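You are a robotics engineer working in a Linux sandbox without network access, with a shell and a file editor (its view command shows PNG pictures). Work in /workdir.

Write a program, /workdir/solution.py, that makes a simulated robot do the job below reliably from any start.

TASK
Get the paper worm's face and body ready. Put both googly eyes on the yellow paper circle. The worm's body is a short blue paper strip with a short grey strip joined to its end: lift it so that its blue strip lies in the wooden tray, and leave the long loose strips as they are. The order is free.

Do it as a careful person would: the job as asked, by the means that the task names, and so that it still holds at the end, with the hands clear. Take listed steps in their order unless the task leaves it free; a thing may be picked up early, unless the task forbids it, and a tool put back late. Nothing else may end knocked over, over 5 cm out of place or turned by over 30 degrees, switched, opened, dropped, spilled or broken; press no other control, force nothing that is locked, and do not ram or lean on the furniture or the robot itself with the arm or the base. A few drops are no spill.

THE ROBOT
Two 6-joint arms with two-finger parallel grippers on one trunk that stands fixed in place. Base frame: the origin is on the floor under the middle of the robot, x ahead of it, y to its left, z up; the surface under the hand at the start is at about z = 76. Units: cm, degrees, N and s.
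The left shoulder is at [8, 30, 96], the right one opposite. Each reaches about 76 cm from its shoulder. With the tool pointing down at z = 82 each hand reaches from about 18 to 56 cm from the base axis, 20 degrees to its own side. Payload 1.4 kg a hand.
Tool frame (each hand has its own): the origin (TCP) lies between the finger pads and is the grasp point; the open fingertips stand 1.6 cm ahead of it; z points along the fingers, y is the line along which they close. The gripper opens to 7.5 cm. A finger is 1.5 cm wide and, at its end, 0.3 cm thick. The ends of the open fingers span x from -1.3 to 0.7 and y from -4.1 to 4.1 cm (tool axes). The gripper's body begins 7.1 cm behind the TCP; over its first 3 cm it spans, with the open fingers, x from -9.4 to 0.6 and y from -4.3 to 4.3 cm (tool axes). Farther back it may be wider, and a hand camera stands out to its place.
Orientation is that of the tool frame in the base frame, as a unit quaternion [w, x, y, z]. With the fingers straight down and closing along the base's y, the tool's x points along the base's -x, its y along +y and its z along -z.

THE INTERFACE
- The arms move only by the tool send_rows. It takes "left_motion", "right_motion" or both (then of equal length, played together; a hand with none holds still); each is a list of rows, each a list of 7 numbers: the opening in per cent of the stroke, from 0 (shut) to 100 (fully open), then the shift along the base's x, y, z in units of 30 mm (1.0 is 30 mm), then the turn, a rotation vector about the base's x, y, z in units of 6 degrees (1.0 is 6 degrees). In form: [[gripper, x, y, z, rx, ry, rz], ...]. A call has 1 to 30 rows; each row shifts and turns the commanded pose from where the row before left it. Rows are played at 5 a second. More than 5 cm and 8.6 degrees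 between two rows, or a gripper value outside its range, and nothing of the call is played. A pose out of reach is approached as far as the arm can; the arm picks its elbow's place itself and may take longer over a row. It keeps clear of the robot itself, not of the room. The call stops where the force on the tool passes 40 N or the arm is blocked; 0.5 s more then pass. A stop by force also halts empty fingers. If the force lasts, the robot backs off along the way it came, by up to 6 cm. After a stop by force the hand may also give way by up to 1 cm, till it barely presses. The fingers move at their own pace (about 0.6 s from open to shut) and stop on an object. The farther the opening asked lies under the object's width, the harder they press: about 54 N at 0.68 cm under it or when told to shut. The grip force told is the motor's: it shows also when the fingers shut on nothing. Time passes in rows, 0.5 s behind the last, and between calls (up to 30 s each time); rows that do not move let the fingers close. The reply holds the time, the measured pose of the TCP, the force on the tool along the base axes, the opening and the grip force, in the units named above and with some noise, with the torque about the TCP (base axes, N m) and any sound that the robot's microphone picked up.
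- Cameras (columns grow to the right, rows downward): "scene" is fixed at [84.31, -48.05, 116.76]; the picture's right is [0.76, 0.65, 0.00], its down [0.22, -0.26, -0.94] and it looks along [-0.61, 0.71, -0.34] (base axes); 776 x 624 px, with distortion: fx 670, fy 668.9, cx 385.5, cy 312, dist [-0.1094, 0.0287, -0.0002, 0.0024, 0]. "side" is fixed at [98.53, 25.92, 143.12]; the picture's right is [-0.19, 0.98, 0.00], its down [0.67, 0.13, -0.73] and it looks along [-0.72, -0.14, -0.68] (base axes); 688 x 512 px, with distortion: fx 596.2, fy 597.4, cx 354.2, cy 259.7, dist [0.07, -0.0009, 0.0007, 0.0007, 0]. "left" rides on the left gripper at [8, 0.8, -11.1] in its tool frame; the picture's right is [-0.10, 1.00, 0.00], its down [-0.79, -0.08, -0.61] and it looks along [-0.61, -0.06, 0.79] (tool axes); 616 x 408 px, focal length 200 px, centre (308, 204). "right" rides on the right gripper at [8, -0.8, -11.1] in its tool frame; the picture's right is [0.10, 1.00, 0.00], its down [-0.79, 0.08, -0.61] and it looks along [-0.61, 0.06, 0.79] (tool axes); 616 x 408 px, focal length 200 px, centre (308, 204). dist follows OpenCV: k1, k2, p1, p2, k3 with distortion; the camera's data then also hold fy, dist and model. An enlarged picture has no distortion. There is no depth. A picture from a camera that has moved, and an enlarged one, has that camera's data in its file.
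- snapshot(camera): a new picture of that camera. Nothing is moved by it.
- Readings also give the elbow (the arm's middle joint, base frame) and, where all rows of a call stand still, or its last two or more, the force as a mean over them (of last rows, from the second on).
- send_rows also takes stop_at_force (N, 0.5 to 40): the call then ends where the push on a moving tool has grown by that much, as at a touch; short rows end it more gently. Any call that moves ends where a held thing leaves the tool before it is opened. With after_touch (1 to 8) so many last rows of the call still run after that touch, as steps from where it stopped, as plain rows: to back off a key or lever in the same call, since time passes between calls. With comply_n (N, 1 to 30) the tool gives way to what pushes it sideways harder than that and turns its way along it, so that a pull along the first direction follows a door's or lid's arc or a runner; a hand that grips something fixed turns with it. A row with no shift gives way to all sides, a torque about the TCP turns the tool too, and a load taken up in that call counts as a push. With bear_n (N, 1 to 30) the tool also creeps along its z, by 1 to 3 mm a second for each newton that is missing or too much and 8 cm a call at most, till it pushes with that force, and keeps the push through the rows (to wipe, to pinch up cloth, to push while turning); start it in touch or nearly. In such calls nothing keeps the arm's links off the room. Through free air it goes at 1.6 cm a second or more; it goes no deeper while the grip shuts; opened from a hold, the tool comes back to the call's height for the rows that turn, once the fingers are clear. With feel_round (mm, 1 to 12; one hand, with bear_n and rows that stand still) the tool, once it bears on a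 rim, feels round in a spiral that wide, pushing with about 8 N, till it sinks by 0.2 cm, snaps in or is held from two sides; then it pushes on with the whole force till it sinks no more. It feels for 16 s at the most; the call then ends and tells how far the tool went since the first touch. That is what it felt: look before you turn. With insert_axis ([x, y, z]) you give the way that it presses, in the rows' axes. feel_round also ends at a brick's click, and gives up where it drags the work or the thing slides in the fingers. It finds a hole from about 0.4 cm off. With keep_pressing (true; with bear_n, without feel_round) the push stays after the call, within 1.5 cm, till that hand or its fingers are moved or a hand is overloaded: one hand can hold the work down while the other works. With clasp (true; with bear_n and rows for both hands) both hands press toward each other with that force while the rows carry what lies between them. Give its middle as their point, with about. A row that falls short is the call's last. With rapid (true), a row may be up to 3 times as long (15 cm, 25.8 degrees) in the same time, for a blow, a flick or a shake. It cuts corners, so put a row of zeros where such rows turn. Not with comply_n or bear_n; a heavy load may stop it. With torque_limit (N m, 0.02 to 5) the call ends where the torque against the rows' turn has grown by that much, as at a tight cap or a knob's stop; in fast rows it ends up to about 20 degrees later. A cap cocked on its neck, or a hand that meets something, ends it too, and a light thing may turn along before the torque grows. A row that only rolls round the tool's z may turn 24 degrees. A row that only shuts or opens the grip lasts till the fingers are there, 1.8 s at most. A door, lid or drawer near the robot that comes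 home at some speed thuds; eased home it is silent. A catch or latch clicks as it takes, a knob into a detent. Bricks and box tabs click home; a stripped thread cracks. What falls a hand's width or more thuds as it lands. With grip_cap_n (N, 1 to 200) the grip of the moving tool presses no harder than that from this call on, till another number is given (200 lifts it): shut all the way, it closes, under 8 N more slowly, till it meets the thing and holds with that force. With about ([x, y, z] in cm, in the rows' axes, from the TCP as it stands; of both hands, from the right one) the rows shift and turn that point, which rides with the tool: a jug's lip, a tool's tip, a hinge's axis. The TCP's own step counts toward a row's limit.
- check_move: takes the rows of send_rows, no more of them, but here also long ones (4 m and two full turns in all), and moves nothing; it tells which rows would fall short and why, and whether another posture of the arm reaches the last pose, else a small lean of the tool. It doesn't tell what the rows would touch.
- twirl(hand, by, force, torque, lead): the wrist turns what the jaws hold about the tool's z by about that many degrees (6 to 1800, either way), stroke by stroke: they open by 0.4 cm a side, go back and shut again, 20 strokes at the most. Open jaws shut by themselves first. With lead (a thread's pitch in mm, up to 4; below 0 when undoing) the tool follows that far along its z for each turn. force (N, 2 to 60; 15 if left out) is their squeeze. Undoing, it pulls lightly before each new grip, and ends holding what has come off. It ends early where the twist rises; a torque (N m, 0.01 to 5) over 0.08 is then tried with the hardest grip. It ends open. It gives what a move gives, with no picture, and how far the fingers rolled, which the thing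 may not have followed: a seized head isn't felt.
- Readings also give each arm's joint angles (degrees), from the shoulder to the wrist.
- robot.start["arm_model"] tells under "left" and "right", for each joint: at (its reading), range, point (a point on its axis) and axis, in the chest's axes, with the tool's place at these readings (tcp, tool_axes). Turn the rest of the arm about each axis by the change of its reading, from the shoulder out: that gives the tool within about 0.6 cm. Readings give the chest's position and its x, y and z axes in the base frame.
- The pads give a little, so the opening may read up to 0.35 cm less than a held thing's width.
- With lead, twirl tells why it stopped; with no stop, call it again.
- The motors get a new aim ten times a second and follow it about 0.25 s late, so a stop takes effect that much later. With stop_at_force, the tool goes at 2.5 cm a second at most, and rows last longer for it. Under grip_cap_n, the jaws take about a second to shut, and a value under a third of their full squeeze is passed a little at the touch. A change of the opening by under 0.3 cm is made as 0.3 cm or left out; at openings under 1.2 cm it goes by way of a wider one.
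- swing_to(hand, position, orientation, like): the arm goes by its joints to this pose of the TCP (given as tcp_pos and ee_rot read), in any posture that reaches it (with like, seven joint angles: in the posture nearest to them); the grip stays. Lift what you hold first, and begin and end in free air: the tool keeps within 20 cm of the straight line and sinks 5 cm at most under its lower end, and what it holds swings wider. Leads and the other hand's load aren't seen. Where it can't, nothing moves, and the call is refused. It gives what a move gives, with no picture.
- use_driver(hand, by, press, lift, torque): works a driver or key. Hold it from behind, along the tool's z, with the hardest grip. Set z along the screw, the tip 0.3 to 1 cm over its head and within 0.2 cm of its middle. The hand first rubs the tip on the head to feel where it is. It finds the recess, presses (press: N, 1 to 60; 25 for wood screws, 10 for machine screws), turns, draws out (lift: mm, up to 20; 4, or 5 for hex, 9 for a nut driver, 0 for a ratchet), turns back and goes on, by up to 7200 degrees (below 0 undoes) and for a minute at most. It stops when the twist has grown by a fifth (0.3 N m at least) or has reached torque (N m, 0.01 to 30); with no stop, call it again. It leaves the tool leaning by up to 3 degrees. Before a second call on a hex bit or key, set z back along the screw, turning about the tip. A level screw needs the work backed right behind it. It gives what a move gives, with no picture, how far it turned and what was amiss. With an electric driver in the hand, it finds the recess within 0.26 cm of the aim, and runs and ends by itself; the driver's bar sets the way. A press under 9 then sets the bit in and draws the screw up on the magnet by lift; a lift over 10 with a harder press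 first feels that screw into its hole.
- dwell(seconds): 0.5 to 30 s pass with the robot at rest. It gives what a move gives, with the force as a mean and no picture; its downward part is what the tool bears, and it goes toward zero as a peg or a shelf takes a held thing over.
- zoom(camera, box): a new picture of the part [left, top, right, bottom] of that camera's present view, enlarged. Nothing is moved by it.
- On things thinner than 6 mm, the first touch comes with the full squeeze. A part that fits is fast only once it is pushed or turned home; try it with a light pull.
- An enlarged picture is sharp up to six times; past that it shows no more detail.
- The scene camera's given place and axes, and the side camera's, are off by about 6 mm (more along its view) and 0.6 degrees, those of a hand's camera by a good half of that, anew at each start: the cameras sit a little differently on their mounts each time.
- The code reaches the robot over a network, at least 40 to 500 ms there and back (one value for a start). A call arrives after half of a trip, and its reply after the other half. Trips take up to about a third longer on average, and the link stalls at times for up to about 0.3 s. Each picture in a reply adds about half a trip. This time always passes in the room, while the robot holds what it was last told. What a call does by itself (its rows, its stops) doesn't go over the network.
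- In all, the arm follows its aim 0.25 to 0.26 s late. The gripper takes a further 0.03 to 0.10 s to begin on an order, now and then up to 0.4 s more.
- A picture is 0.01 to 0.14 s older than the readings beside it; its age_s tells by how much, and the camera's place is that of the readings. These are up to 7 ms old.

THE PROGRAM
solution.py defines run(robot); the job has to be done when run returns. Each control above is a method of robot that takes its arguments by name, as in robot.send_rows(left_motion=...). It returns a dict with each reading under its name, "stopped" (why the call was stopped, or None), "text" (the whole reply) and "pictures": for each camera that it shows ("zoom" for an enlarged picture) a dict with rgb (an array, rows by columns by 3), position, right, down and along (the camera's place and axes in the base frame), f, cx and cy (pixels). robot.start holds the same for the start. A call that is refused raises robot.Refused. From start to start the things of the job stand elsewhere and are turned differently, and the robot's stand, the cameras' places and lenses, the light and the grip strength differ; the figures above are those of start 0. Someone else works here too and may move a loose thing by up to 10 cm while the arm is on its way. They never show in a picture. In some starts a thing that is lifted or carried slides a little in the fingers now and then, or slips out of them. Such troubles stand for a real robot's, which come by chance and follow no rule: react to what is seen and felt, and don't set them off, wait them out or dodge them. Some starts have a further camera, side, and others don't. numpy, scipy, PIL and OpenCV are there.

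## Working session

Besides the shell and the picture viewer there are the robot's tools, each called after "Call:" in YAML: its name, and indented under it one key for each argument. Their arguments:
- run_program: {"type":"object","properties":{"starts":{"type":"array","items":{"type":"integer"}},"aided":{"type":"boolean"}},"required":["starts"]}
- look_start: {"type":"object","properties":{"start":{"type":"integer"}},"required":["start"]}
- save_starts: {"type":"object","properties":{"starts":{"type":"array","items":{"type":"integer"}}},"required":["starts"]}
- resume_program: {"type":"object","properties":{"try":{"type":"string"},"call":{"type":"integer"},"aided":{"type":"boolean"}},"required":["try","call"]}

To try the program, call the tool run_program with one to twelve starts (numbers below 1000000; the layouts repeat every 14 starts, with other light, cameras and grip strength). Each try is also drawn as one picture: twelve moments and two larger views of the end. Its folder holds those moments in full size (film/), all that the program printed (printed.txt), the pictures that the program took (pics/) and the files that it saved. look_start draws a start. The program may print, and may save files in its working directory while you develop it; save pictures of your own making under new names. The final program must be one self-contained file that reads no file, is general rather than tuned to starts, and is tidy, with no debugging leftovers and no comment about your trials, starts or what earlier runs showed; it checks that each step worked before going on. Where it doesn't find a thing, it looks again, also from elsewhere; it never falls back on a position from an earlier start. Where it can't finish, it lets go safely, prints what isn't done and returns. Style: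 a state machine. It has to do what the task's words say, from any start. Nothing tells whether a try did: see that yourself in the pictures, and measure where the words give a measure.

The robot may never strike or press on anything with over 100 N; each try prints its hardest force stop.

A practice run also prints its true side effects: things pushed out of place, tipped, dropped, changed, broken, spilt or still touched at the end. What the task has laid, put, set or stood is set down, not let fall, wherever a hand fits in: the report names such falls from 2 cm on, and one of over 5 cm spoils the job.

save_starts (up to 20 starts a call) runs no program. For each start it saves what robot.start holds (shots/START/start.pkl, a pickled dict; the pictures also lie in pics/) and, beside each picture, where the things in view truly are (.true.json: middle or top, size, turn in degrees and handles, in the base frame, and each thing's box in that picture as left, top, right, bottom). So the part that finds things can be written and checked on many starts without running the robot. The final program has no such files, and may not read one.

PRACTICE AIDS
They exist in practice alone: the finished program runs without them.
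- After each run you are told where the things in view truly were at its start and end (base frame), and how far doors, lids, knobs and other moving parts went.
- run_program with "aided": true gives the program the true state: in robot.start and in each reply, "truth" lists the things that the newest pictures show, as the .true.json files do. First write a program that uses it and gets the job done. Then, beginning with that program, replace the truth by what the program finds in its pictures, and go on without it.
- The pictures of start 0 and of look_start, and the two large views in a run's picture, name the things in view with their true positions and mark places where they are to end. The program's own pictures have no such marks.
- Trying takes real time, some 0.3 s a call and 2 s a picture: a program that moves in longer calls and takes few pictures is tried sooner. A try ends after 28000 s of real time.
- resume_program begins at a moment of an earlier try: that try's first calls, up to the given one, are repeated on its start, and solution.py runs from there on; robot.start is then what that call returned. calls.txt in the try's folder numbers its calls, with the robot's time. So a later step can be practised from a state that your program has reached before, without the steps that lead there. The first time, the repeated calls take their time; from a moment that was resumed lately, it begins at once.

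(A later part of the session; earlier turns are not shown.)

```bash
cd /workdir && ls && wc -l src/*.py && cat sm.sh && cat dev2.py
```

```text
col.py
dev1.py
dev2.py
devlib.py
exp.py
fk.pkl
fr.py
hook_k.py
hook_pinch.py
kin.py
lg.py
mont.py
pics
pnp0.py
pnp1.py
pnp2.py
runs
shape.py
shots
sm.sh
solution.py
src
start0
summ.py
tb.py
tb2.py
tf.py
tp.py
tr.py
tv.py
tv2.py
v
   93 src/a_head.py
  367 src/b_vision.py
   66 src/c_estimate.py
  208 src/d_arm.py
  128 src/e_map.py
  203 src/f_plan.py
  355 src/g_job.py
 1420 total
for d in "$@"; do echo "== $d"; grep -E 'lifted|touch|drag|Setback|Not done|SEARCH|SLIDE|strip .* 0\.[0-8]|opening 0|cpu|Error' $d/dev.txt | cut -c1-140; grep -E 'body seen' $d/dev.txt | tail -1;  grep -E 'look .*strip' $d/dev.txt | tail -1|cut -c20-; grep -E 'look .*eyes' $d/dev.txt | tail -1|cut -c20-; done


# ================= development wrapper
import time as _time, pickle as _pickle
np.set_printoptions(precision=2,suppress=True,linewidth=200)
VIEWS=[]
_print=print
def print(*a):
    with open('dev.txt','a') as f: _print(*a,file=f)
class Spy:
    def __init__(s,r): s.r=r;s.start=r.start;s.Refused=r.Refused;s.last=r.start;s.truth=r.start.get('truth',[]);s.n=0;s.log=[]
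    def __getattr__(s,n):
        def f(**k):
            r=getattr(s.r,n)(**k);s.n+=1
            if 't' in r: s.last=r
            if n=='snapshot': s.pic=r['pictures'][k['camera']]
            if n in('snapshot','zoom'): s.truth=r.get('truth',[])
            s.log.append((n,k,{a:b for a,b in r.items() if a!='pictures'}))
            return r
        return f
def tr(robot,name): return [t for t in robot.truth if t['name']==name and 'centre' in t]
def zoomat(robot,cam,P,w):
    v=View(robot.start['pictures'][cam]);u=v.project(P);W,H=v.size
    w=w*v.f/np.linalg.norm(np.array(P)-v.position)
    b=[int(np.clip(u[0]-w,0,W-10)),int(np.clip(u[1]-w*.75,0,H-10)),int(np.clip(u[0]+w,10,W)),int(np.clip(u[1]+w*.75,10,H))]
    return robot.zoom(camera=cam,box=b)
def wrapm(cls,name,after):
    f=getattr(cls,name)
    def g(self,*a,**k):
        r=f(self,*a,**k);after(self,r,*a,**k);return r
    g.__name__=name;setattr(cls,name,g)
def run(robot):
    robot=Spy(robot)
    def T(): return '%3d %5.1f'%(robot.n,robot.last['t'])
    def looked(S,v,camera):
        o=f'{T()}   look {camera} {sorted(v.confirmed)}'
        t=tr(robot,'wooden tray');b=tr(robot,'folded paper strip');c=tr(robot,'paper circle')
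        if t and b and job.task=='body':
            TP=np.array([*t[0]['centre'][:2],t[0]['yaw']]);b=min(b,key=lambda x:np.linalg.norm(np.array(x['centre'][:2])-TP[:2]));k=np.array(b['own_corners'])
            o+=f" strip {np.c_[to_local(k,TP),k[:,2]].round(1).tolist()} z{b['centre'][2]} {b['lies_open']}"
        if c and job.task=='eyes':
            o+=f" eyes {[(np.array(e['centre'])-c[0]['centre']).round(1).tolist() for e in tr(robot,'googly eye')]} C err {S.circle-c[0]['centre'][:2]}"
        print(o)
        p=dict(robot.pic);p['rgb']=cv2.imencode('.png',p['rgb'])[1]
        VIEWS.append(dict(n=robot.n,camera=camera,pic=p,position=v.position,axes=v.axes,tray=S.tray,circle=S.circle,truth=robot.truth,task=job.task,body=S.body and S.body.pose,confirmed=set(v.confirmed)))
    wrapm(Scene,'look',looked)
    wrapm(Scene,'note_eyes',lambda S,r,v:job.task=='eyes' and print('            eyes seen',[e-S.circle for e in r]))
    wrapm(Scene,'note_body',lambda S,r,v:r and print('            body seen',r.pose,'in tray',to_local(r.pose,S.tray),round(wrap(r.pose[2]-S.tray[2])),'joint z %.1f'%r.heights[-1],'over %.2f'%(beyond_tray(r.edge,S.tray).max()+.5)))
    wrapm(Strip,'followed',lambda b,r,v:print('            followed',r and (to_local(r.pose,b.pose),round(r.pose[2]-b.pose[2],1))))
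    wrapm(Arm,'touch_down',lambda a,r,p,A,**k:print(T(),'  touch',a.side,'dz %.2f'%r,'xy',(a.pose()[0]-p)[:2],'at',p,'rot',np.degrees(turn_between(A,a.pose()[1])).round(1),robot.last[a.side+'_wrist_force']))
    wrapm(Arm,'drag',lambda a,r,p,A:print(T(),'  drag err',a.pose()[0]-p,np.degrees(turn_between(A,a.pose()[1])),robot.last[a.side+'_wrist_force']))
    wrapm(Arm,'set_opening',lambda a,r,o,**k:print(T(),'  opening',o,'->',a.width,robot.last[a.side+'_grasp_force']))
    wrapm(Pinch,'plan_lay',lambda p,r,b,t:print('            lay',p.arm.side,p.side,p.skew,p.lean,'goal',r,'slant',round(wrap(r[2]-t[2],180))))
    for n in 'inspect_body pinch_body lay_body slide_body inspect_face grasp_eye place_eye recover finish search'.split():
        def mk(f,n):
            def g(self,*a): print(T(),n.upper(),*a);return f(self,*a)
            g.__name__=n;return g
        setattr(Job,n,mk(getattr(Job,n),n))
    def lb(self,f=Job.lay_body):
        if robot.truth:
            robot.snapshot(camera=job.scene.fixed_cameras[0]);print('    lifted',[np.array(b['own_corners'])[:,2].tolist() for b in tr(robot,'folded paper strip')])
        return f(self)
    lb.__name__='lay_body';Job.lay_body=lb
    job=Job(robot)
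    try:
        if 'HOOK' in globals(): HOOK(robot,job)
        job.run()
        if 'side' in robot.start['pictures']: zoomat(robot,'side',at_height((job.scene.tray[:2]+job.scene.circle)/2,76),24)
    finally:
        _pickle.dump({'views':VIEWS,'log':robot.log,'start':{k:v for k,v in robot.start.items() if k!='pictures'}},open('log.pkl','wb'))
        print('cpu %.0f'%_time.process_time(),'done',job.done,dict(job.tries))
```

```bash
cd /workdir && cat src/a_head.py src/b_vision.py
```

```text
"""Puts the paper worm's body into the tray and both googly eyes on the yellow circle.

Lengths are in cm, and all places are in the robot's base frame.
"""
import collections
import contextlib
import itertools

import cv2
import numpy as np
from scipy.optimize import least_squares
from scipy.spatial.transform import Rotation

TABLE_Z = 76.0
CIRCLE_RADIUS = 2.7
EYE_RADIUS = 0.75
EYE_HEIGHT = 0.4
TRAY_HALF = np.array([10.0, 7.0])
TRAY_WALL = 0.5
TRAY_RIM_Z = TABLE_Z + 2.5
TRAY_FLOOR_Z = TABLE_Z + 0.5
STRIP_HALF = np.array([9.25, 1.38])
PLATFORM_FRONT_X = 16.3
PLATFORM_TOP_Z = 85.7
FINGER_REACH = 1.6
TRAVEL_Z = TABLE_Z + 9.0
EYE_OPENING = 3.4
TIGHT_OPENING = 2.4
STRIP_OPENING = 2.2
GRIP_FORCE = 10.0
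TOUCH_FORCE = 2.5
PAPER_WIDTH = 0.07
GREY_ANGLE = 75.0
UP = np.array([0.0, 0.0, 1.0])


# ---------------------------------------------------------------- geometry

def at_height(xy, z):
    xy = np.asarray(xy, float)[..., :2]
    return np.concatenate([xy, np.broadcast_to(z, xy.shape[:-1])[..., None]], axis=-1)


def direction(degrees):
    return np.array([np.cos(np.radians(degrees)), np.sin(np.radians(degrees))])


def heading_of(vector):
    return float(np.degrees(np.arctan2(vector[1], vector[0])))


def wrap(degrees, period=360.0):
    return (degrees + period / 2) % period - period / 2


def turn_matrix(rotation_vector):
    return cv2.Rodrigues(np.asarray(rotation_vector, float))[0]


def turn_between(start, end):
    return Rotation.from_matrix(end @ start.T).as_rotvec()


def to_local(points, pose):
    """Points on the table as seen from a pose (x, y, heading)."""
    offset = np.asarray(points, float)[..., :2] - pose[:2]
    return np.stack([offset @ direction(pose[2]), offset @ direction(pose[2] + 90)], axis=-1)


def to_table(points, pose):
    points = np.asarray(points, float)
    return (np.asarray(pose[:2]) + points[..., :1] * direction(pose[2])
            + points[..., 1:2] * direction(pose[2] + 90))


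def hand_axes(heading=0.0, lean=0.0, roll=0.0):
    """Tool axes: fingers down, rolled about themselves, then leant out toward the heading."""
    turn = Rotation.from_euler("ZYZ", [heading, -lean, roll], degrees=True)
    return turn.as_matrix() @ np.diag([-1.0, 1.0, -1.0])



def beyond_tray(points, tray):
    """How far points lie outside the tray's outer outline; below 0 inside it."""
    return (np.abs(to_local(points, tray)) - TRAY_HALF).max(axis=-1)


def surface_height(points, tray):
    return np.where(beyond_tray(points, tray) < 0, TRAY_FLOOR_Z, TABLE_Z)


def ring(centre, radius):
    return at_height([centre[:2] + radius * direction(angle) for angle in range(0, 360, 45)], TABLE_Z)

# ---------------------------------------------------------------- pictures

def grow(mask, pixels):
    kernel = cv2.getStructuringElement(cv2.MORPH_ELLIPSE, (2 * pixels + 1,) * 2)
    return cv2.dilate(mask.astype(np.uint8), kernel) > 0


def tidy(mask):
    kernel = np.ones((3, 3), np.uint8)
    return cv2.morphologyEx(mask.astype(np.uint8), cv2.MORPH_OPEN, kernel) > 0


def blobs(mask, least_pixels):
    """The connected parts of a mask, largest first."""
    count, labels, stats, _ = cv2.connectedComponentsWithStats(mask.astype(np.uint8))
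    for index in sorted(range(1, count), key=lambda i: -stats[i, cv2.CC_STAT_AREA])[:60]:
        if stats[index, cv2.CC_STAT_AREA] >= least_pixels:
            yield labels == index


def pixels_of(mask):
    return np.argwhere(mask)[:, ::-1].astype(float)


def thin_out(points, most):
    return points[np.linspace(0, len(points) - 1, min(most, len(points))).astype(int)]


def outline(blob, beside=None):
    """Points on a blob's outer edge, off the picture's frame and next to the mask `beside`."""
    contours, _ = cv2.findContours(blob.astype(np.uint8), cv2.RETR_EXTERNAL, cv2.CHAIN_APPROX_NONE)
    points = max(contours, key=len)[:, 0].astype(float)
    tangent = np.roll(points, -2, axis=0) - np.roll(points, 2, axis=0)
    outward = tangent[:, ::-1] * [-1, 1] / (np.linalg.norm(tangent, axis=1, keepdims=True) + 1e-9)
    size = np.array(blob.shape[::-1])
    keep = np.all((points > 2) & (points < size - 3), axis=1)
    if beside is not None:
        for distance in (3, 5):
            probe = np.clip(np.round(points + distance * outward), 0, size - 1).astype(int)
            keep &= beside[probe[:, 1], probe[:, 0]]
    return (points + 0.45 * outward)[keep]


def camera_axes(picture):
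    axes = np.array([picture["right"], picture["down"], picture["along"]], float).T
    return Rotation.from_matrix(axes).as_matrix()


class View:
    """A picture without distortion, its colour classes and the camera's place."""

    def __init__(self, picture):
        self.f = float(picture["f"])
        self.centre = np.array([picture["cx"], picture["cy"]], float) - 0.5
        self.position = np.array(picture["position"], float)
        self.axes = camera_axes(picture)
        rgb = np.ascontiguousarray(picture["rgb"])
        if picture.get("dist") is not None:
            ideal = np.array([[self.f, 0, self.centre[0]], [0, self.f, self.centre[1]], [0, 0, 1]])
            real = ideal.copy()
            real[1, 1] = picture.get("fy", self.f)
            rgb = cv2.undistort(rgb, real, np.array(picture["dist"], float), None, ideal)
        self.size = np.array(rgb.shape[1::-1])
        self.confirmed = set()
        self.classify(cv2.GaussianBlur(rgb.astype(np.float32), (0, 0), 0.7) + 1)

    def classify(self, rgb):
        """Balances the colours on the pink table top, then sorts the pixels."""
        red, green, blue = np.moveaxis(rgb, 2, 0)
        pink = (red > 90) & (red < 250) & (green < 0.74 * red) & (green - blue < 0.16 * red) \
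            & (blue < 0.76 * red) & (green > 0.45 * red)
        self.table_level = 180.0
        if pink.mean() > 0.05:
            self.table_level = float(np.median(red[pink]))
            green = green * np.clip(0.62 / np.median((green / red)[pink]), 0.9, 1.1)
            blue = blue * np.clip(0.56 / np.median((blue / red)[pink]), 0.85, 1.15)
        self.light = (red + green + blue) / (3 * self.table_level)
        self.paleness = blue / red
        warmth = (green - blue) / red
        hue = (green - blue) / np.maximum(red - blue, 1)
        self.blue = (blue > red + 0.2 * self.table_level) & (blue > 1.45 * red) & (green > red)
        self.yellow = (warmth > 0.4) & (hue > 0.62) & (hue < 1.1) & (self.light > 0.15)
        self.wood = (hue > 0.33) & (hue < 0.72) & (blue < 0.66 * red) & (warmth > 0.14) \
            & (warmth < 0.52) & (self.light > 0.07)
        self.table = (hue < 0.33) & (green < 0.8 * red) & (blue < 0.85 * red) & (self.light > 0.24)
        self.grey = (green > 0.72 * red) & (blue > 0.8 * red) & ~self.blue

    def project(self, points):
        local = (np.asarray(points, float) - self.position) @ self.axes
        return self.centre + self.f * local[..., :2] / np.maximum(local[..., 2:], 0.1)

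    def rays(self, pixels):
        """Directions in the camera's own axes."""
        return at_height((np.asarray(pixels, float) - self.centre) / self.f, 1.0)

    def ground(self, pixels, z=TABLE_Z):
        return meet_level(self.position, self.rays(pixels) @ self.axes.T, z)

    def contains(self, points, margin=3):
        pixels = self.project(points)
        return np.all((pixels > margin) & (pixels < self.size - 1 - margin), axis=-1)

    def sample(self, mask, points):
        pixels = np.clip(np.round(self.project(points)), 0, self.size - 1).astype(int)
        return mask[pixels[..., 1], pixels[..., 0]] & self.contains(points, 0)


def meet_level(origin, rays, z):
    reach = (z - origin[2]) / np.minimum(rays[..., 2], -1e-3)
    return origin[:2] + reach[..., None] * rays[..., :2]


def in_work_area(xy):
    return (xy[..., 0] > 8) & (xy[..., 0] < 95) & (np.abs(xy[..., 1] - 8) < 58)


class Sighting:
    """A thing in one view: where it stands, and the picture points that show it."""

    def __init__(self, pose, pixels, whole):
        self.pose = np.array(pose, float)
        self.pixels = pixels
        self.whole = whole


def fit_ring(points):
    middle = points.mean(axis=0)
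    offset = points - middle
    a, b, c = np.linalg.lstsq(at_height(2 * offset, 1.0), (offset ** 2).sum(axis=1), rcond=None)[0]
    start = [*(middle + [a, b]), np.sqrt(max(c + a * a + b * b, 1e-6))]
    fit = least_squares(lambda p: np.linalg.norm(points - p[:2], axis=1) - p[2], start,
                        loss="soft_l1", f_scale=0.1)
    return fit.x[:2], fit.x[2], float(np.median(np.abs(fit.fun)))


def find_circle(view):
    for blob in blobs(tidy(view.yellow), 40):
        edge = thin_out(outline(blob, view.table), 60)
        if len(edge) < 14:
            continue
        points = view.ground(edge)
        if not in_work_area(points).all():
            continue
        centre, radius, misfit = fit_ring(points)
        sectors = {int(heading_of(p - centre) // 30) for p in points}
        if 0.72 < radius / CIRCLE_RADIUS < 1.35 and misfit < 0.09 * radius and len(sectors) >= 7:
            return Sighting(centre, edge, len(sectors) >= 8)
    return None


def find_eyes(view, tray):
    """Small pale discs with a dark pupil, lying on the table or the circle."""
    ground = view.table | view.yellow | view.wood | view.blue
    found = []
    pale = (view.paleness > 0.74) & (view.light > 0.3) & ~view.blue
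    dark = view.light < 0.42 * cv2.medianBlur(np.uint8(np.clip(view.light, 0, 2) * 120), 41) / 120
    for blob in blobs(pale | (dark & ~view.blue), 14):
        points = pixels_of(blob)
        if len(points) > 40000 or not in_work_area(view.ground(points.mean(axis=0))):
            continue
        hull = cv2.convexHull(points.astype(np.int32))
        disc = cv2.fillConvexPoly(np.zeros(blob.shape, np.uint8), hull, 1) > 0
        edge = outline(disc)
        if len(edge) < 10:
            continue
        height = surface_height(view.ground(points.mean(axis=0)), tray) + 0.1
        centre, radius, misfit = fit_ring(view.ground(thin_out(edge, 40), height))
        if not (0.62 < radius / EYE_RADIUS < 1.4 and misfit < 0.2 * radius):
            continue
        around = grow(disc, 4) & ~grow(disc, 2)
        darkest, brightest = np.percentile(view.light[disc], [4, 92])
        if ground[around].mean() > 0.7 and darkest < 0.6 * brightest and pale[disc].mean() > 0.3:
            found.append(centre)
    return found


def tray_corners(pose, inset=0.0):
    return to_table(np.array([[1, 1], [-1, 1], [-1, -1], [1, -1]]) * (TRAY_HALF - inset), pose)


def tray_misfit(pose, origin, rays):
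    """How far each ray passes outside the tray's silhouette, as an angle."""
    corners = tray_corners(pose, 0.08)
    low = at_height(corners, TABLE_Z + 0.08) - origin
    high = at_height(corners, TRAY_RIM_Z - 0.08) - origin
    box = np.concatenate([low, high])
    starts = np.concatenate([low, high, low])
    ends = np.concatenate([np.roll(low, 1, axis=0), np.roll(high, 1, axis=0), high])
    normals = np.cross(starts, ends)
    normals /= np.linalg.norm(normals, axis=1, keepdims=True)
    normals *= -np.sign(normals @ box.mean(axis=0))[:, None]
    on_silhouette = (normals @ box.T).max(axis=1) < 1e-6
    if not on_silhouette.any():
        return np.ones(len(rays))
    return (rays @ normals[on_silhouette].T).max(axis=1) / np.linalg.norm(rays, axis=1)


def find_tray(view):
    for blob in itertools.islice(blobs(tidy(view.wood), 500), 5):
        inside = view.ground(thin_out(pixels_of(blob), 500), TABLE_Z + 1.5)
        edge = thin_out(outline(blob, view.table), 120)
        if in_work_area(inside).mean() < 0.95 or len(edge) < 40:
            continue
        if view.table[grow(blob, 6) & ~grow(blob, 3)].mean() < 0.4:
            continue
        if not 110 < cv2.contourArea(cv2.convexHull(inside.astype(np.float32))) < 900:
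            continue
        rays = view.rays(edge) @ view.axes.T
        inner = view.rays(thin_out(pixels_of(blob), 40)) @ view.axes.T
        distance = np.linalg.norm(at_height(inside.mean(axis=0), TABLE_Z) - view.position)

        def misfit(pose):
            spill = np.maximum(tray_misfit(pose, view.position, inner), 0)
            return distance * np.r_[tray_misfit(pose, view.position, rays), spill]

        middle = cv2.minAreaRect(inside.astype(np.float32))[0]
        fit = min((least_squares(misfit, [*middle, heading], loss="soft_l1", f_scale=0.3,
                                 x_scale=[1, 1, 5], max_nfev=25) for heading in (0, 45, 90, 135)),
                  key=lambda result: result.cost)
        if np.median(np.abs(fit.fun[:len(edge)])) < 1.3:
            rim = view.ground(edge, TABLE_Z + 1.5)
            corners_seen = sum(np.linalg.norm(rim - corner, axis=1).min() < 3.0
                               for corner in tray_corners(fit.x))
            return Sighting(fit.x, edge, corners_seen >= 3)
    return None


class Strip:
    """The body's blue strip, heading from its free end to the end joined to the grey strip."""

    KNOTS = np.linspace(-1, 1, 13) * STRIP_HALF[0]
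    ARCH = np.interp(KNOTS, [-6.0, 4.0, STRIP_HALF[0]], [0.03, 0.75, 0.55])
    JOINT_SHARE = np.interp(KNOTS, [-3.0, STRIP_HALF[0]], [0.0, 1.0])

    def __init__(self, pose, heights):
        self.pose = np.array(pose, float)
        self.heights = heights
        self.edge = None

    @classmethod
    def resting(cls, pose, tray):
        """The strip as it would lie in this pose: on the table, in the tray or over its rim."""
        inside = beyond_tray(to_table(np.outer(cls.KNOTS, [1, 0]), pose), tray) < 0
        heights = np.where(inside, TRAY_FLOOR_Z + 0.03 + 1.5 * cls.JOINT_SHARE, TABLE_Z + cls.ARCH)
        for crossing in (cls.KNOTS[1:] + cls.KNOTS[:-1])[inside[1:] != inside[:-1]] / 2:
            heights = np.maximum(heights, TRAY_RIM_Z - 0.2 * abs(cls.KNOTS - crossing))
        return cls(pose, heights)

    @property
    def on_table(self):
        return self.heights.max() < TABLE_Z + 1.0

    def points(self, along, across):
        along, across = np.broadcast_arrays(along, across)
        return at_height(to_table(np.stack([along, across], axis=-1), self.pose),
                         np.interp(along, self.KNOTS, self.heights))

    def surroundings(self, margin):
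        length, width = STRIP_HALF + margin
        return self.points(np.linspace(-length, length, 15)[:, None], [-width, width]).reshape(-1, 3)

    def cast(self, view, pixels):
        """The places on the strip's surface that these picture points show."""
        places = view.ground(pixels, self.heights.mean())
        for _ in range(2):
            heights = np.interp(to_local(places, self.pose)[:, 0], self.KNOTS, self.heights)
            places = view.ground(pixels, heights)
        return places

    def misfit(self, view, pixels):
        return (np.abs(to_local(self.cast(view, pixels), self.pose)) - STRIP_HALF).max(axis=1)

    def fitted(self, view, blob):
        """This strip moved onto a blue blob; what the blob doesn't show stays as it is."""
        ground = view.table if self.on_table else view.table | view.wood
        edge = thin_out(outline(blob, ground), 150)
        whole_edge = thin_out(outline(blob), 100)
        if len(edge) < 25:
            return None

        def changed(change):
            return Strip([*to_table(change[:2], self.pose), self.pose[2] + change[2]],
                         self.heights + (0.0 if self.on_table else change[3]) * self.JOINT_SHARE)

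        def misfit(change):
            strip = changed(change)
            return np.r_[strip.misfit(view, edge), np.maximum(strip.misfit(view, whole_edge), 0),
                         change * [0.7, 0.2, 0.1, 0.5]]

        fit = least_squares(misfit, np.zeros(4), loss="soft_l1", f_scale=0.25, x_scale=[1, 1, 5, 1])
        strip = changed(fit.x)
        strip.edge = strip.cast(view, whole_edge)
        spill = np.percentile(strip.misfit(view, whole_edge), 95)
        bare = view.sample(view.table, strip.points(np.linspace(-8, 8, 17), 0.0)).mean()
        if np.median(np.abs(fit.fun[:len(edge)])) > 0.35 or spill > 1.2 or bare > 0.15:
            return None
        return strip

    def followed(self, view):
        """This strip as a view shows it near its last place, if only in part."""
        middle = self.points(np.linspace(-9, 9, 37)[:, None], [-1.2, 0.0, 1.2])
        blob = max(blobs(tidy(view.blue), 120), key=lambda b: view.sample(b, middle).sum(),
                   default=None)
        if blob is None or view.sample(blob, middle).mean() < 0.12:
            return None
        return self.fitted(view, blob)


def find_body(view, tray, last=None):
    """The short blue strip: it is told from the loose ones by its length and the grey strip.

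    Where the grey strip doesn't show, the place where it was last known stands in for that.
    """
    for blob in itertools.islice(blobs(tidy(view.blue), 120), 6):
        pixels = thin_out(pixels_of(blob), 2000)
        over_tray = np.mean(beyond_tray(view.ground(pixels, TRAY_RIM_Z), tray) < 0)
        points = view.ground(pixels, TABLE_Z + 0.3 + min(0.8, 3 * over_tray))
        if not in_work_area(points).all():
            continue
        corners = cv2.boxPoints(cv2.minAreaRect(points.astype(np.float32))).astype(float)
        long_side, short_side = sorted([corners[1] - corners[0], corners[2] - corners[1]],
                                       key=np.linalg.norm, reverse=True)
        length, width = np.linalg.norm(long_side), np.linalg.norm(short_side)
        if not (0.8 < length / (2 * STRIP_HALF[0]) < 1.25 and 1.5 < width < 6.0):
            continue
        options = [Strip.resting([*corners.mean(axis=0), heading_of(sign * long_side)], tray)
                   for sign in (1, -1)]
        beside_end = np.linspace(-2.0, 0.0, 5)[:, None] + length / 2, np.linspace(2.5, 7, 8)
        grey = [view.sample(view.grey, strip.points(*beside_end)).mean() for strip in options]
        if abs(grey[0] - grey[1]) > 0.3:
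            strip = options[int(np.argmax(grey))]
        elif last and (over_tray > 0.1 or np.linalg.norm(options[0].pose[:2] - last.pose[:2]) < 4):
            strip = min(options, key=lambda option: abs(wrap(option.pose[2] - last.pose[2])))
        else:
            continue
        strip = strip.fitted(view, blob)
        if strip is not None:
            return strip
    return None


def fingertip_points(opening):
    """The corners of the two fingertips that face the hand's camera, in the tool frame."""
    return np.array([[0.6, side * (opening / 2 + 0.22), 1.6] for side in (-1, 1)])


def find_fingertips(view, expected_pixels, reach):
    """The topmost points of the two dark fingers, where they stand out against what is behind."""
    tips = []
    for column, row in expected_pixels:
        left, top = int(column - reach), int(row - reach)
        window = view.light[max(top, 0):top + 3 * reach, max(left, 0):left + 2 * reach]
        if window.shape != (3 * reach, 2 * reach):
            return None
        finger, behind = np.percentile(window, 5), np.percentile(window[:reach // 2], 20)
        if behind < 2 * finger:
            return None
        window = cv2.resize(window, None, fx=4, fy=4, interpolation=cv2.INTER_LINEAR)
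        dark = next(blobs(window < 0.55 * finger + 0.45 * behind, 100), None)
        if dark is None or dark[0].any() or not dark[-1].any():
            return None
        points = pixels_of(dark)
        cap = points[points[:, 1] <= points[:, 1].min() + 0.6 * reach]
        tips.append((np.array([cap[:, 0].mean(), points[:, 1].min()]) - 1.5) / 4 + [left, top])
    return np.array(tips)
```

```bash
cd /workdir && cat src/c_estimate.py src/d_arm.py src/e_map.py
```

```text
# ---------------------------------------------------------------- estimation

class Estimate:
    """An iterated Kalman filter over named parts: arm errors, camera errors and places."""

    def __init__(self):
        self.slots = {}
        self.mean = np.zeros(0)
        self.spread = np.zeros((0, 0))

    def __contains__(self, name):
        return name in self.slots

    def __getitem__(self, name):
        return self.mean[self.slots[name]].copy()

    def set(self, name, value, sigma):
        """Starts a part anew, with no ties to the others."""
        count = len(sigma)
        if name not in self.slots:
            self.slots[name] = len(self.mean) + np.arange(count)
            self.mean = np.pad(self.mean, (0, count))
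            self.spread = np.pad(self.spread, (0, count))
        self.fade(name, 0.0, sigma)
        self.mean[self.slots[name]] = value

    def fade(self, name, kept, sigma):
        """Lets a part drift back toward zero, with the given uncertainty."""
        slot = self.slots[name]
        self.mean[slot] *= kept
        self.spread[slot] *= kept
        self.spread[:, slot] *= kept
        self.blur(name, np.sqrt(1 - kept ** 2) * np.array(sigma))

    def blur(self, name, sigma):
        slot = self.slots[name]
        self.spread[slot, slot] += np.square(sigma)

    def update(self, names, misfit, gate=np.inf):
        """Takes in a measurement, unless that would move the parts by over `gate` sigmas."""
        index = np.concatenate([self.slots[name] for name in names])
        cuts = np.cumsum([len(self.slots[name]) for name in names])[:-1]
        prior, spread = self.mean[index], self.spread[np.ix_(index, index)]

        def evaluate(values):
            return misfit(dict(zip(names, np.split(values, cuts))))

        values = prior
        for iteration in range(6):
            residual = evaluate(values)
            slopes = np.array([evaluate(values + step) - residual
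                               for step in 1e-3 * np.eye(len(index))]).T / 1e-3
            weight = 1 / np.sqrt(1 + np.square(residual / (1.0 if iteration > 1 else 30.0)))
            residual, slopes = weight * residual, weight[:, None] * slopes
            gain = np.linalg.solve(slopes @ spread @ slopes.T + np.eye(len(residual)), slopes).T
            pull = gain @ (slopes @ (values - prior) - residual)
            values = prior + spread @ pull
        if pull @ spread @ pull > gate ** 2 or np.median(np.abs(evaluate(values))) > 1.5:
            return False
        ties = self.spread[:, index]
        self.mean = self.mean + ties @ pull
        self.spread = self.spread - ties @ gain @ slopes @ ties.T
        self.spread = (self.spread + self.spread.T) / 2
        return True


# ---------------------------------------------------------------- arms

class Setback(Exception):
    """A step didn't work; the job goes back to looking."""


class Arm:
    """One arm: where its hand truly is, and moves that make up for the joints' friction."""

    OFFSET_SIGMA = [1.0, 1.0, 1.0, 3.0, 3.0, 4.5]
    FLEX_SIGMA = [0.15, 0.2, 0.2, 0.35, 0.35, 0.35]
    FRICTION = np.array([0.22, 0.7, 0.4, 0.3, 0.3, 0.3])
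    SAG = np.array([0.0, -0.1, 0.0, 0.2, 0.0, 0.0])
    STIFFNESS = 100 * np.array([80.0, 80.0, 80.0, 12.0, 12.0, 12.0])

    def __init__(self, robot, side, estimate):
        self.robot, self.side, self.estimate = robot, side, estimate
        model = robot.start["arm_model"][side]
        chest = np.array(robot.start["chest position"])
        chest_axes = np.array(robot.start["chest axes"])
        self.used = [index for index, axis in enumerate(model["axis"]) if any(axis)]
        self.rest_joints = np.array(model["at"])[self.used]
        self.limits = np.array(model["range"])[self.used].T
        self.joint_points = np.array(model["point"])[self.used] @ chest_axes + chest
        self.joint_axes = np.array(model["axis"])[self.used] @ chest_axes
        self.rest_tcp = np.array(model["tcp"]) @ chest_axes + chest
        self.rest_axes = Rotation.from_matrix((model["tool_axes"] @ chest_axes).T).as_matrix()
        self.base = self.joint_points[0, :2]

        self.read(robot.start)
        self.opening = self.width
        self.command, self.push = self.joints.copy(), np.zeros(6)
        self.lag = np.array([self.SAG - self.FRICTION, self.SAG + self.FRICTION])
        self.flex_joints = self.joints.copy()
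        as_read, axes_as_read = self.forward(self.joints)[:2]
        camera = robot.start["pictures"][side]
        self.camera_position = (camera["position"] - as_read) @ axes_as_read
        self.camera_axes = axes_as_read.T @ camera_axes(camera)

        self.parts = [f"{side} offsets", f"{side} flex", f"{side} base"]
        for name, sigma in zip(self.parts, [self.OFFSET_SIGMA, self.FLEX_SIGMA, [2.0] * 3]):
            estimate.set(name, 0.0, sigma)
        estimate.update(self.parts, lambda values: (self.pose(values)[0] - as_read) / 0.7)

    def read(self, reply):
        w, x, y, z = reply[f"{self.side}_ee_rot"]
        self.joints = self.inverse(np.array(reply[f"{self.side}_tcp_pos"]),
                                   Rotation.from_quat([x, y, z, w]).as_matrix(),
                                   np.array(reply[f"{self.side}_joint angles"])[self.used])[0]
        self.width = float(reply[f"{self.side}_gripper_width"])

    def forward(self, joints):
        """The tool's place and axes for these joint angles, and how they change with them."""
        turn, shift, points, axes = np.eye(3), np.zeros(3), [], []
        angles = np.radians(joints - self.rest_joints)
        for point, axis, angle in zip(self.joint_points, self.joint_axes, angles):
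            points.append(turn @ point + shift)
            axes.append(turn @ axis)
            turn = turn @ turn_matrix(axis * angle)
            shift = points[-1] - turn @ point
        position = turn @ self.rest_tcp + shift
        return position, turn @ self.rest_axes, np.array(points), np.array(axes)

    def inverse(self, position, axes, joints):
        """Joint angles for a pose, and by how much they miss it."""
        for _ in range(25):
            now, now_axes, points, joint_axes = self.forward(joints)
            error = np.r_[position - now, 20 * turn_between(now_axes, axes)]
            if np.linalg.norm(error) < 0.004:
                break
            slopes = np.hstack([np.cross(joint_axes, now - points), 20 * joint_axes]).T
            step = np.degrees(np.linalg.solve(slopes.T @ slopes + 0.5 * np.eye(6), slopes.T @ error))
            joints = np.clip(joints + step / max(1.0, np.abs(step).max() / 20), *self.limits)
        return joints, float(np.linalg.norm(error))

    def pose(self, values=None, joints=None):
        """Where the tool truly is: its readings, corrected by the estimated errors."""
        offsets, flex, base = [(values or self.estimate)[name] for name in self.parts]
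        position, axes = self.forward((self.joints if joints is None else joints) + offsets + flex)[:2]
        return position + base, axes

    def joints_for(self, position, axes, near):
        offsets, flex, base = [self.estimate[name] for name in self.parts]
        joints, miss = self.inverse(position - base, axes, near + offsets + flex)
        return joints - offsets - flex, miss

    def posture_for(self, position, axes):
        near = self.rest_joints.copy()
        swing = heading_of(position[:2] - self.base) - heading_of(self.rest_tcp[:2] - self.base)
        near[0] += wrap(swing) * self.joint_axes[0, 2]
        return self.joints_for(position, axes, near)

    def reaches(self, position, axes):
        joints, miss = self.posture_for(position, axes)
        return miss < 0.05 and np.all((joints > self.limits[0] + 5) & (joints < self.limits[1] - 5))

    def loosen(self):
        """What was learnt of the arm's flex holds only near the posture it was learnt in."""
        travel = np.linalg.norm(self.joints - self.flex_joints)
        self.estimate.fade(self.parts[1], np.exp(-0.03 - travel / 60), self.FLEX_SIGMA)
        self.flex_joints = self.joints.copy()

    def play(self, commands, **options):
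        """Sends a series of joint commands as rows."""
        rows, last = [], self.forward(self.command)
        for command in commands:
            pose = self.forward(command)
            shift, turn = pose[0] - last[0], np.degrees(turn_between(last[1], pose[1]))
            count = int(1 + max(np.linalg.norm(shift) / 4.8, np.linalg.norm(turn) / 8.3))
            rows += [[self.opening / 0.075, *(shift / 3 / count), *(turn / 6 / count)]] * count
            last = pose
        self.command = commands[-1]
        for first in range(0, len(rows), 30):
            motion = np.array(rows[first:first + 30])
            motion[:, 0] = np.clip(motion[:, 0], 0, 100)
            reply = self.robot.send_rows(**{f"{self.side}_motion": motion.tolist()}, **options)
            self.read(reply)
            trouble = reply["stopped"] or next((key for key in reply if "approached" in key), None)
            if trouble:
                self.command, self.push = self.joints.copy(), np.zeros(6)
                raise Setback(f"the {self.side} arm stopped: {trouble}")

    def push_for(self, force):
        """How far the joints' commands must lie beyond them to press down with this force."""
        position, _, points, axes = self.forward(self.joints)
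        return np.degrees(-force * np.cross(axes, position - points)[:, 2] / self.STIFFNESS)

    def move(self, position, axes=None, pace=3.0, force=0.0):
        """A straight move at `pace` cm a row that ends pressing down with `force` newtons.

        Through free air it also learns how far the joints lag behind their commands.
        """
        start, start_axes = self.pose()
        axes = start_axes if axes is None else axes
        swing = np.linalg.norm(turn_between(start_axes, axes))
        first, was_pressing = self.joints, self.push.any()
        last = (self.posture_for(position, axes) if swing > 0.5
                else self.joints_for(position, axes, first))[0]
        count = int(np.ceil(max(np.linalg.norm(position - start), 25 * swing) / pace + 1e-6))
        shares = np.arange(1, count + 1) / count
        if count > 2:
            shares = np.r_[0.4, np.arange(1.2, count - 1), count - 1, count - 0.3, count] / count
        lag = np.clip(self.command - first - self.push, self.lag[0] - 0.2, self.lag[1] + 0.2)
        joints, way, path = first, np.zeros(6), []
        for share in shares:
            between = first + share * (last - first)
            turned = (self.pose(joints=between)[1] if swing > 0.5
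                      else turn_matrix(share * turn_between(start_axes, axes)) @ start_axes)
            goal = self.joints_for(start + share * (position - start), turned, between)[0]
            stride = (goal - joints) / 0.08
            lag = lag + (np.where(stride > 0, *self.lag[::-1]) - lag) * np.minimum(abs(stride), 1)
            way = np.clip(way + stride, -1, 1)
            joints = goal
            path.append(goal + lag)
        commands = [command + (self.push if force else 0.0) for command in path + path[-1:]]
        self.push = self.push_for(force)
        commands += [path[-1] + self.push] * (2 if force else 0)
        self.play(np.clip(commands, self.limits[0] + 0.2, self.limits[1] - 0.2))
        if not force and not was_pressing:
            error = np.clip(joints - self.joints, -1, 1) * (abs(way) > 0.9)
            self.lag = np.sort(self.lag + error * np.where([way < 0, way > 0], 0.8, 0.4), axis=0)

    def settle(self, position, axes, within=0.15, pace=3.0):
        for _ in range(4):
            self.move(position, axes, pace)
            if np.linalg.norm(self.pose()[0] - position) < within:
                break

    def touch_down(self, position, axes):
        """Lowers the hand till it rests, pressing lightly. Gives its height over `position`."""
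        self.settle(position + 1.1 * UP, axes)
        for depth in (0.2, 0.8):
            self.move(position - depth * UP, axes, pace=0.35, force=TOUCH_FORCE)
            height = self.pose()[0][2] - position[2]
            if height > -depth - 0.1:
                return height
        raise Setback("the hand met nothing where the surface should be")

    def drag(self, position, axes):
        """Slides the resting hand to a pose at the same height."""
        aim = at_height(position, self.pose()[0][2] - 0.1)
        for _ in range(3):
            self.move(aim, axes, pace=0.6, force=TOUCH_FORCE)
            short = (position - self.pose()[0]) * [1, 1, 0]
            if not 0.3 < np.linalg.norm(short) < 2.0:
                break
            aim = aim + 0.8 * short

    def learn_height(self, height):
        self.estimate.update(self.parts, lambda values: (self.pose(values)[0][2:] - height) / 0.1)

    def rise(self, height, pace=3.0):
        position = self.pose()[0]
        if position[2] < height - 0.5:
            self.move(at_height(position, height), pace=pace)

    def travel(self, position, axes):
        """Goes to a pose by way of the travel height."""
        self.rise(TRAVEL_Z)
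        self.move(at_height(position, max(position[2], TRAVEL_Z)), axes)
        if position[2] < TRAVEL_Z:
            self.move(position, axes, pace=2.0)

    def set_opening(self, opening, **options):
        self.opening = opening
        self.play([self.command] * 5, **options)


# ---------------------------------------------------------------- the table as seen

class Scene:
    """Keeps the places of the things, and calibrates cameras and arms on the tray and circle."""

    def __init__(self, robot):
        self.robot = robot
        self.estimate = Estimate()
        self.arms = {side: Arm(robot, side, self.estimate) for side in ("left", "right")}
        self.fixed_cameras = [name for name in ("side", "scene") if name in robot.start["pictures"]]
        for camera in self.fixed_cameras:
            self.estimate.set(camera, 0.0, [0.6] * 3 + [0.6, 0.6, 1.0])
        for camera in self.arms:
            self.estimate.set(camera, 0.0, [0.35] * 3 + [0.25, 0.25, 0.4])
        self.eyes = []
        self.body = None

    @property
    def tray(self):
        return self.estimate["tray"] if "tray" in self.estimate else None

    @property
    def circle(self):
        return self.estimate["circle"] if "circle" in self.estimate else None

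    def look(self, camera):
        reply = self.robot.snapshot(camera=camera)
        return self.take_in(camera, reply["pictures"][camera])

    def take_in(self, camera, picture):
        """Makes a view of a picture, learns from it, and gives it its corrected place."""
        view = View(picture)
        arm = self.arms.get(camera)
        parts = [camera] + (arm.parts if arm else [])
        tool, tool_axes = arm.forward(arm.joints)[:2] if arm else (np.zeros(3), np.eye(3))
        mount, mount_axes = (view.position - tool) @ tool_axes, tool_axes.T @ view.axes

        def mounted(values):
            return (mount + mount_axes @ values[camera][3:],
                    mount_axes @ turn_matrix(np.radians(values[camera][:3])))

        def place(values):
            position, axes = mounted(values)
            if arm is None:
                return position, axes
            hand, hand_turn = arm.pose(values)
            return hand + hand_turn @ position, hand_turn @ axes

        if arm:
            arm.loosen()
            self.learn_from_fingertips(camera, view, mounted)
        for learn in (self.learn_from_tray, self.learn_from_circle):
            view.position, view.axes = place(self.estimate)
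            learn(view, parts, place)
        view.position, view.axes = place(self.estimate)
        return view

    def learn_from_fingertips(self, camera, view, mounted):
        arm = self.arms[camera]
        if arm.width < 2.0:
            return
        points = fingertip_points(arm.width)

        def expected(values):
            view.position, view.axes = mounted(values)
            return view.project(points)

        tips = find_fingertips(view, expected(self.estimate), 12)
        if tips is not None:
            self.estimate.update([camera], lambda values: (expected(values) - tips).ravel() / 1.2, 4)

    def learn_from_tray(self, view, parts, place):
        tray = find_tray(view)
        if tray is None:
            return
        rays = view.rays(tray.pixels)
        sigma = max(0.1 / np.linalg.norm(at_height(tray.pose, TABLE_Z) - view.position), 1.2 / view.f)

        def misfit(values):
            position, axes = place(values)
            return tray_misfit(values["tray"], position, rays @ axes.T) / (2 * sigma)

        if self.learn_place("tray", tray, np.array([5.0, 5.0, 20.0]), parts, misfit):
            view.confirmed.add("tray")

    def learn_from_circle(self, view, parts, place):
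        circle = find_circle(view)
        if circle is None:
            return
        rays = view.rays(circle.pixels)
        offset = at_height(circle.pose, TABLE_Z) - view.position
        sigma = max(0.05, (offset @ offset) / abs(offset[2]) / view.f)

        def misfit(values):
            position, axes = place(values)
            points = meet_level(position, rays @ axes.T, TABLE_Z + 0.03)
            return (np.linalg.norm(points - values["circle"], axis=1) - CIRCLE_RADIUS) / (2 * sigma)

        if self.learn_place("circle", circle, np.array([5.0, 5.0]), parts, misfit):
            view.confirmed.add("circle")

    def learn_place(self, name, sighting, sigma, parts, misfit):
        """A thing that is clearly not where it was has been moved, and is placed anew."""
        if name in self.estimate:
            self.estimate.blur(name, sigma / 200)
            if self.estimate.update(parts + [name], misfit, gate=5.5):
                return True
        if not sighting.whole:
            return False
        self.estimate.set(name, sighting.pose, sigma)
        return self.estimate.update(parts + [name], misfit)

    def note_eyes(self, view):
        """Keeps the eyes seen now, and those known before unless their place shows empty."""
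        seen = find_eyes(view, self.tray)
        bare = view.table | view.yellow
        kept = [eye for eye in self.eyes
                if all(np.linalg.norm(eye - other) > 1.3 for other in seen)
                and view.sample(bare, np.vstack([ring(eye, 0.3), ring(eye, 0.7)])).mean() < 0.9]
        self.eyes = (seen + kept)[:2]
        return seen

    def note_body(self, view):
        body = find_body(view, self.tray, self.body)
        self.body = body or self.body
        return body
```

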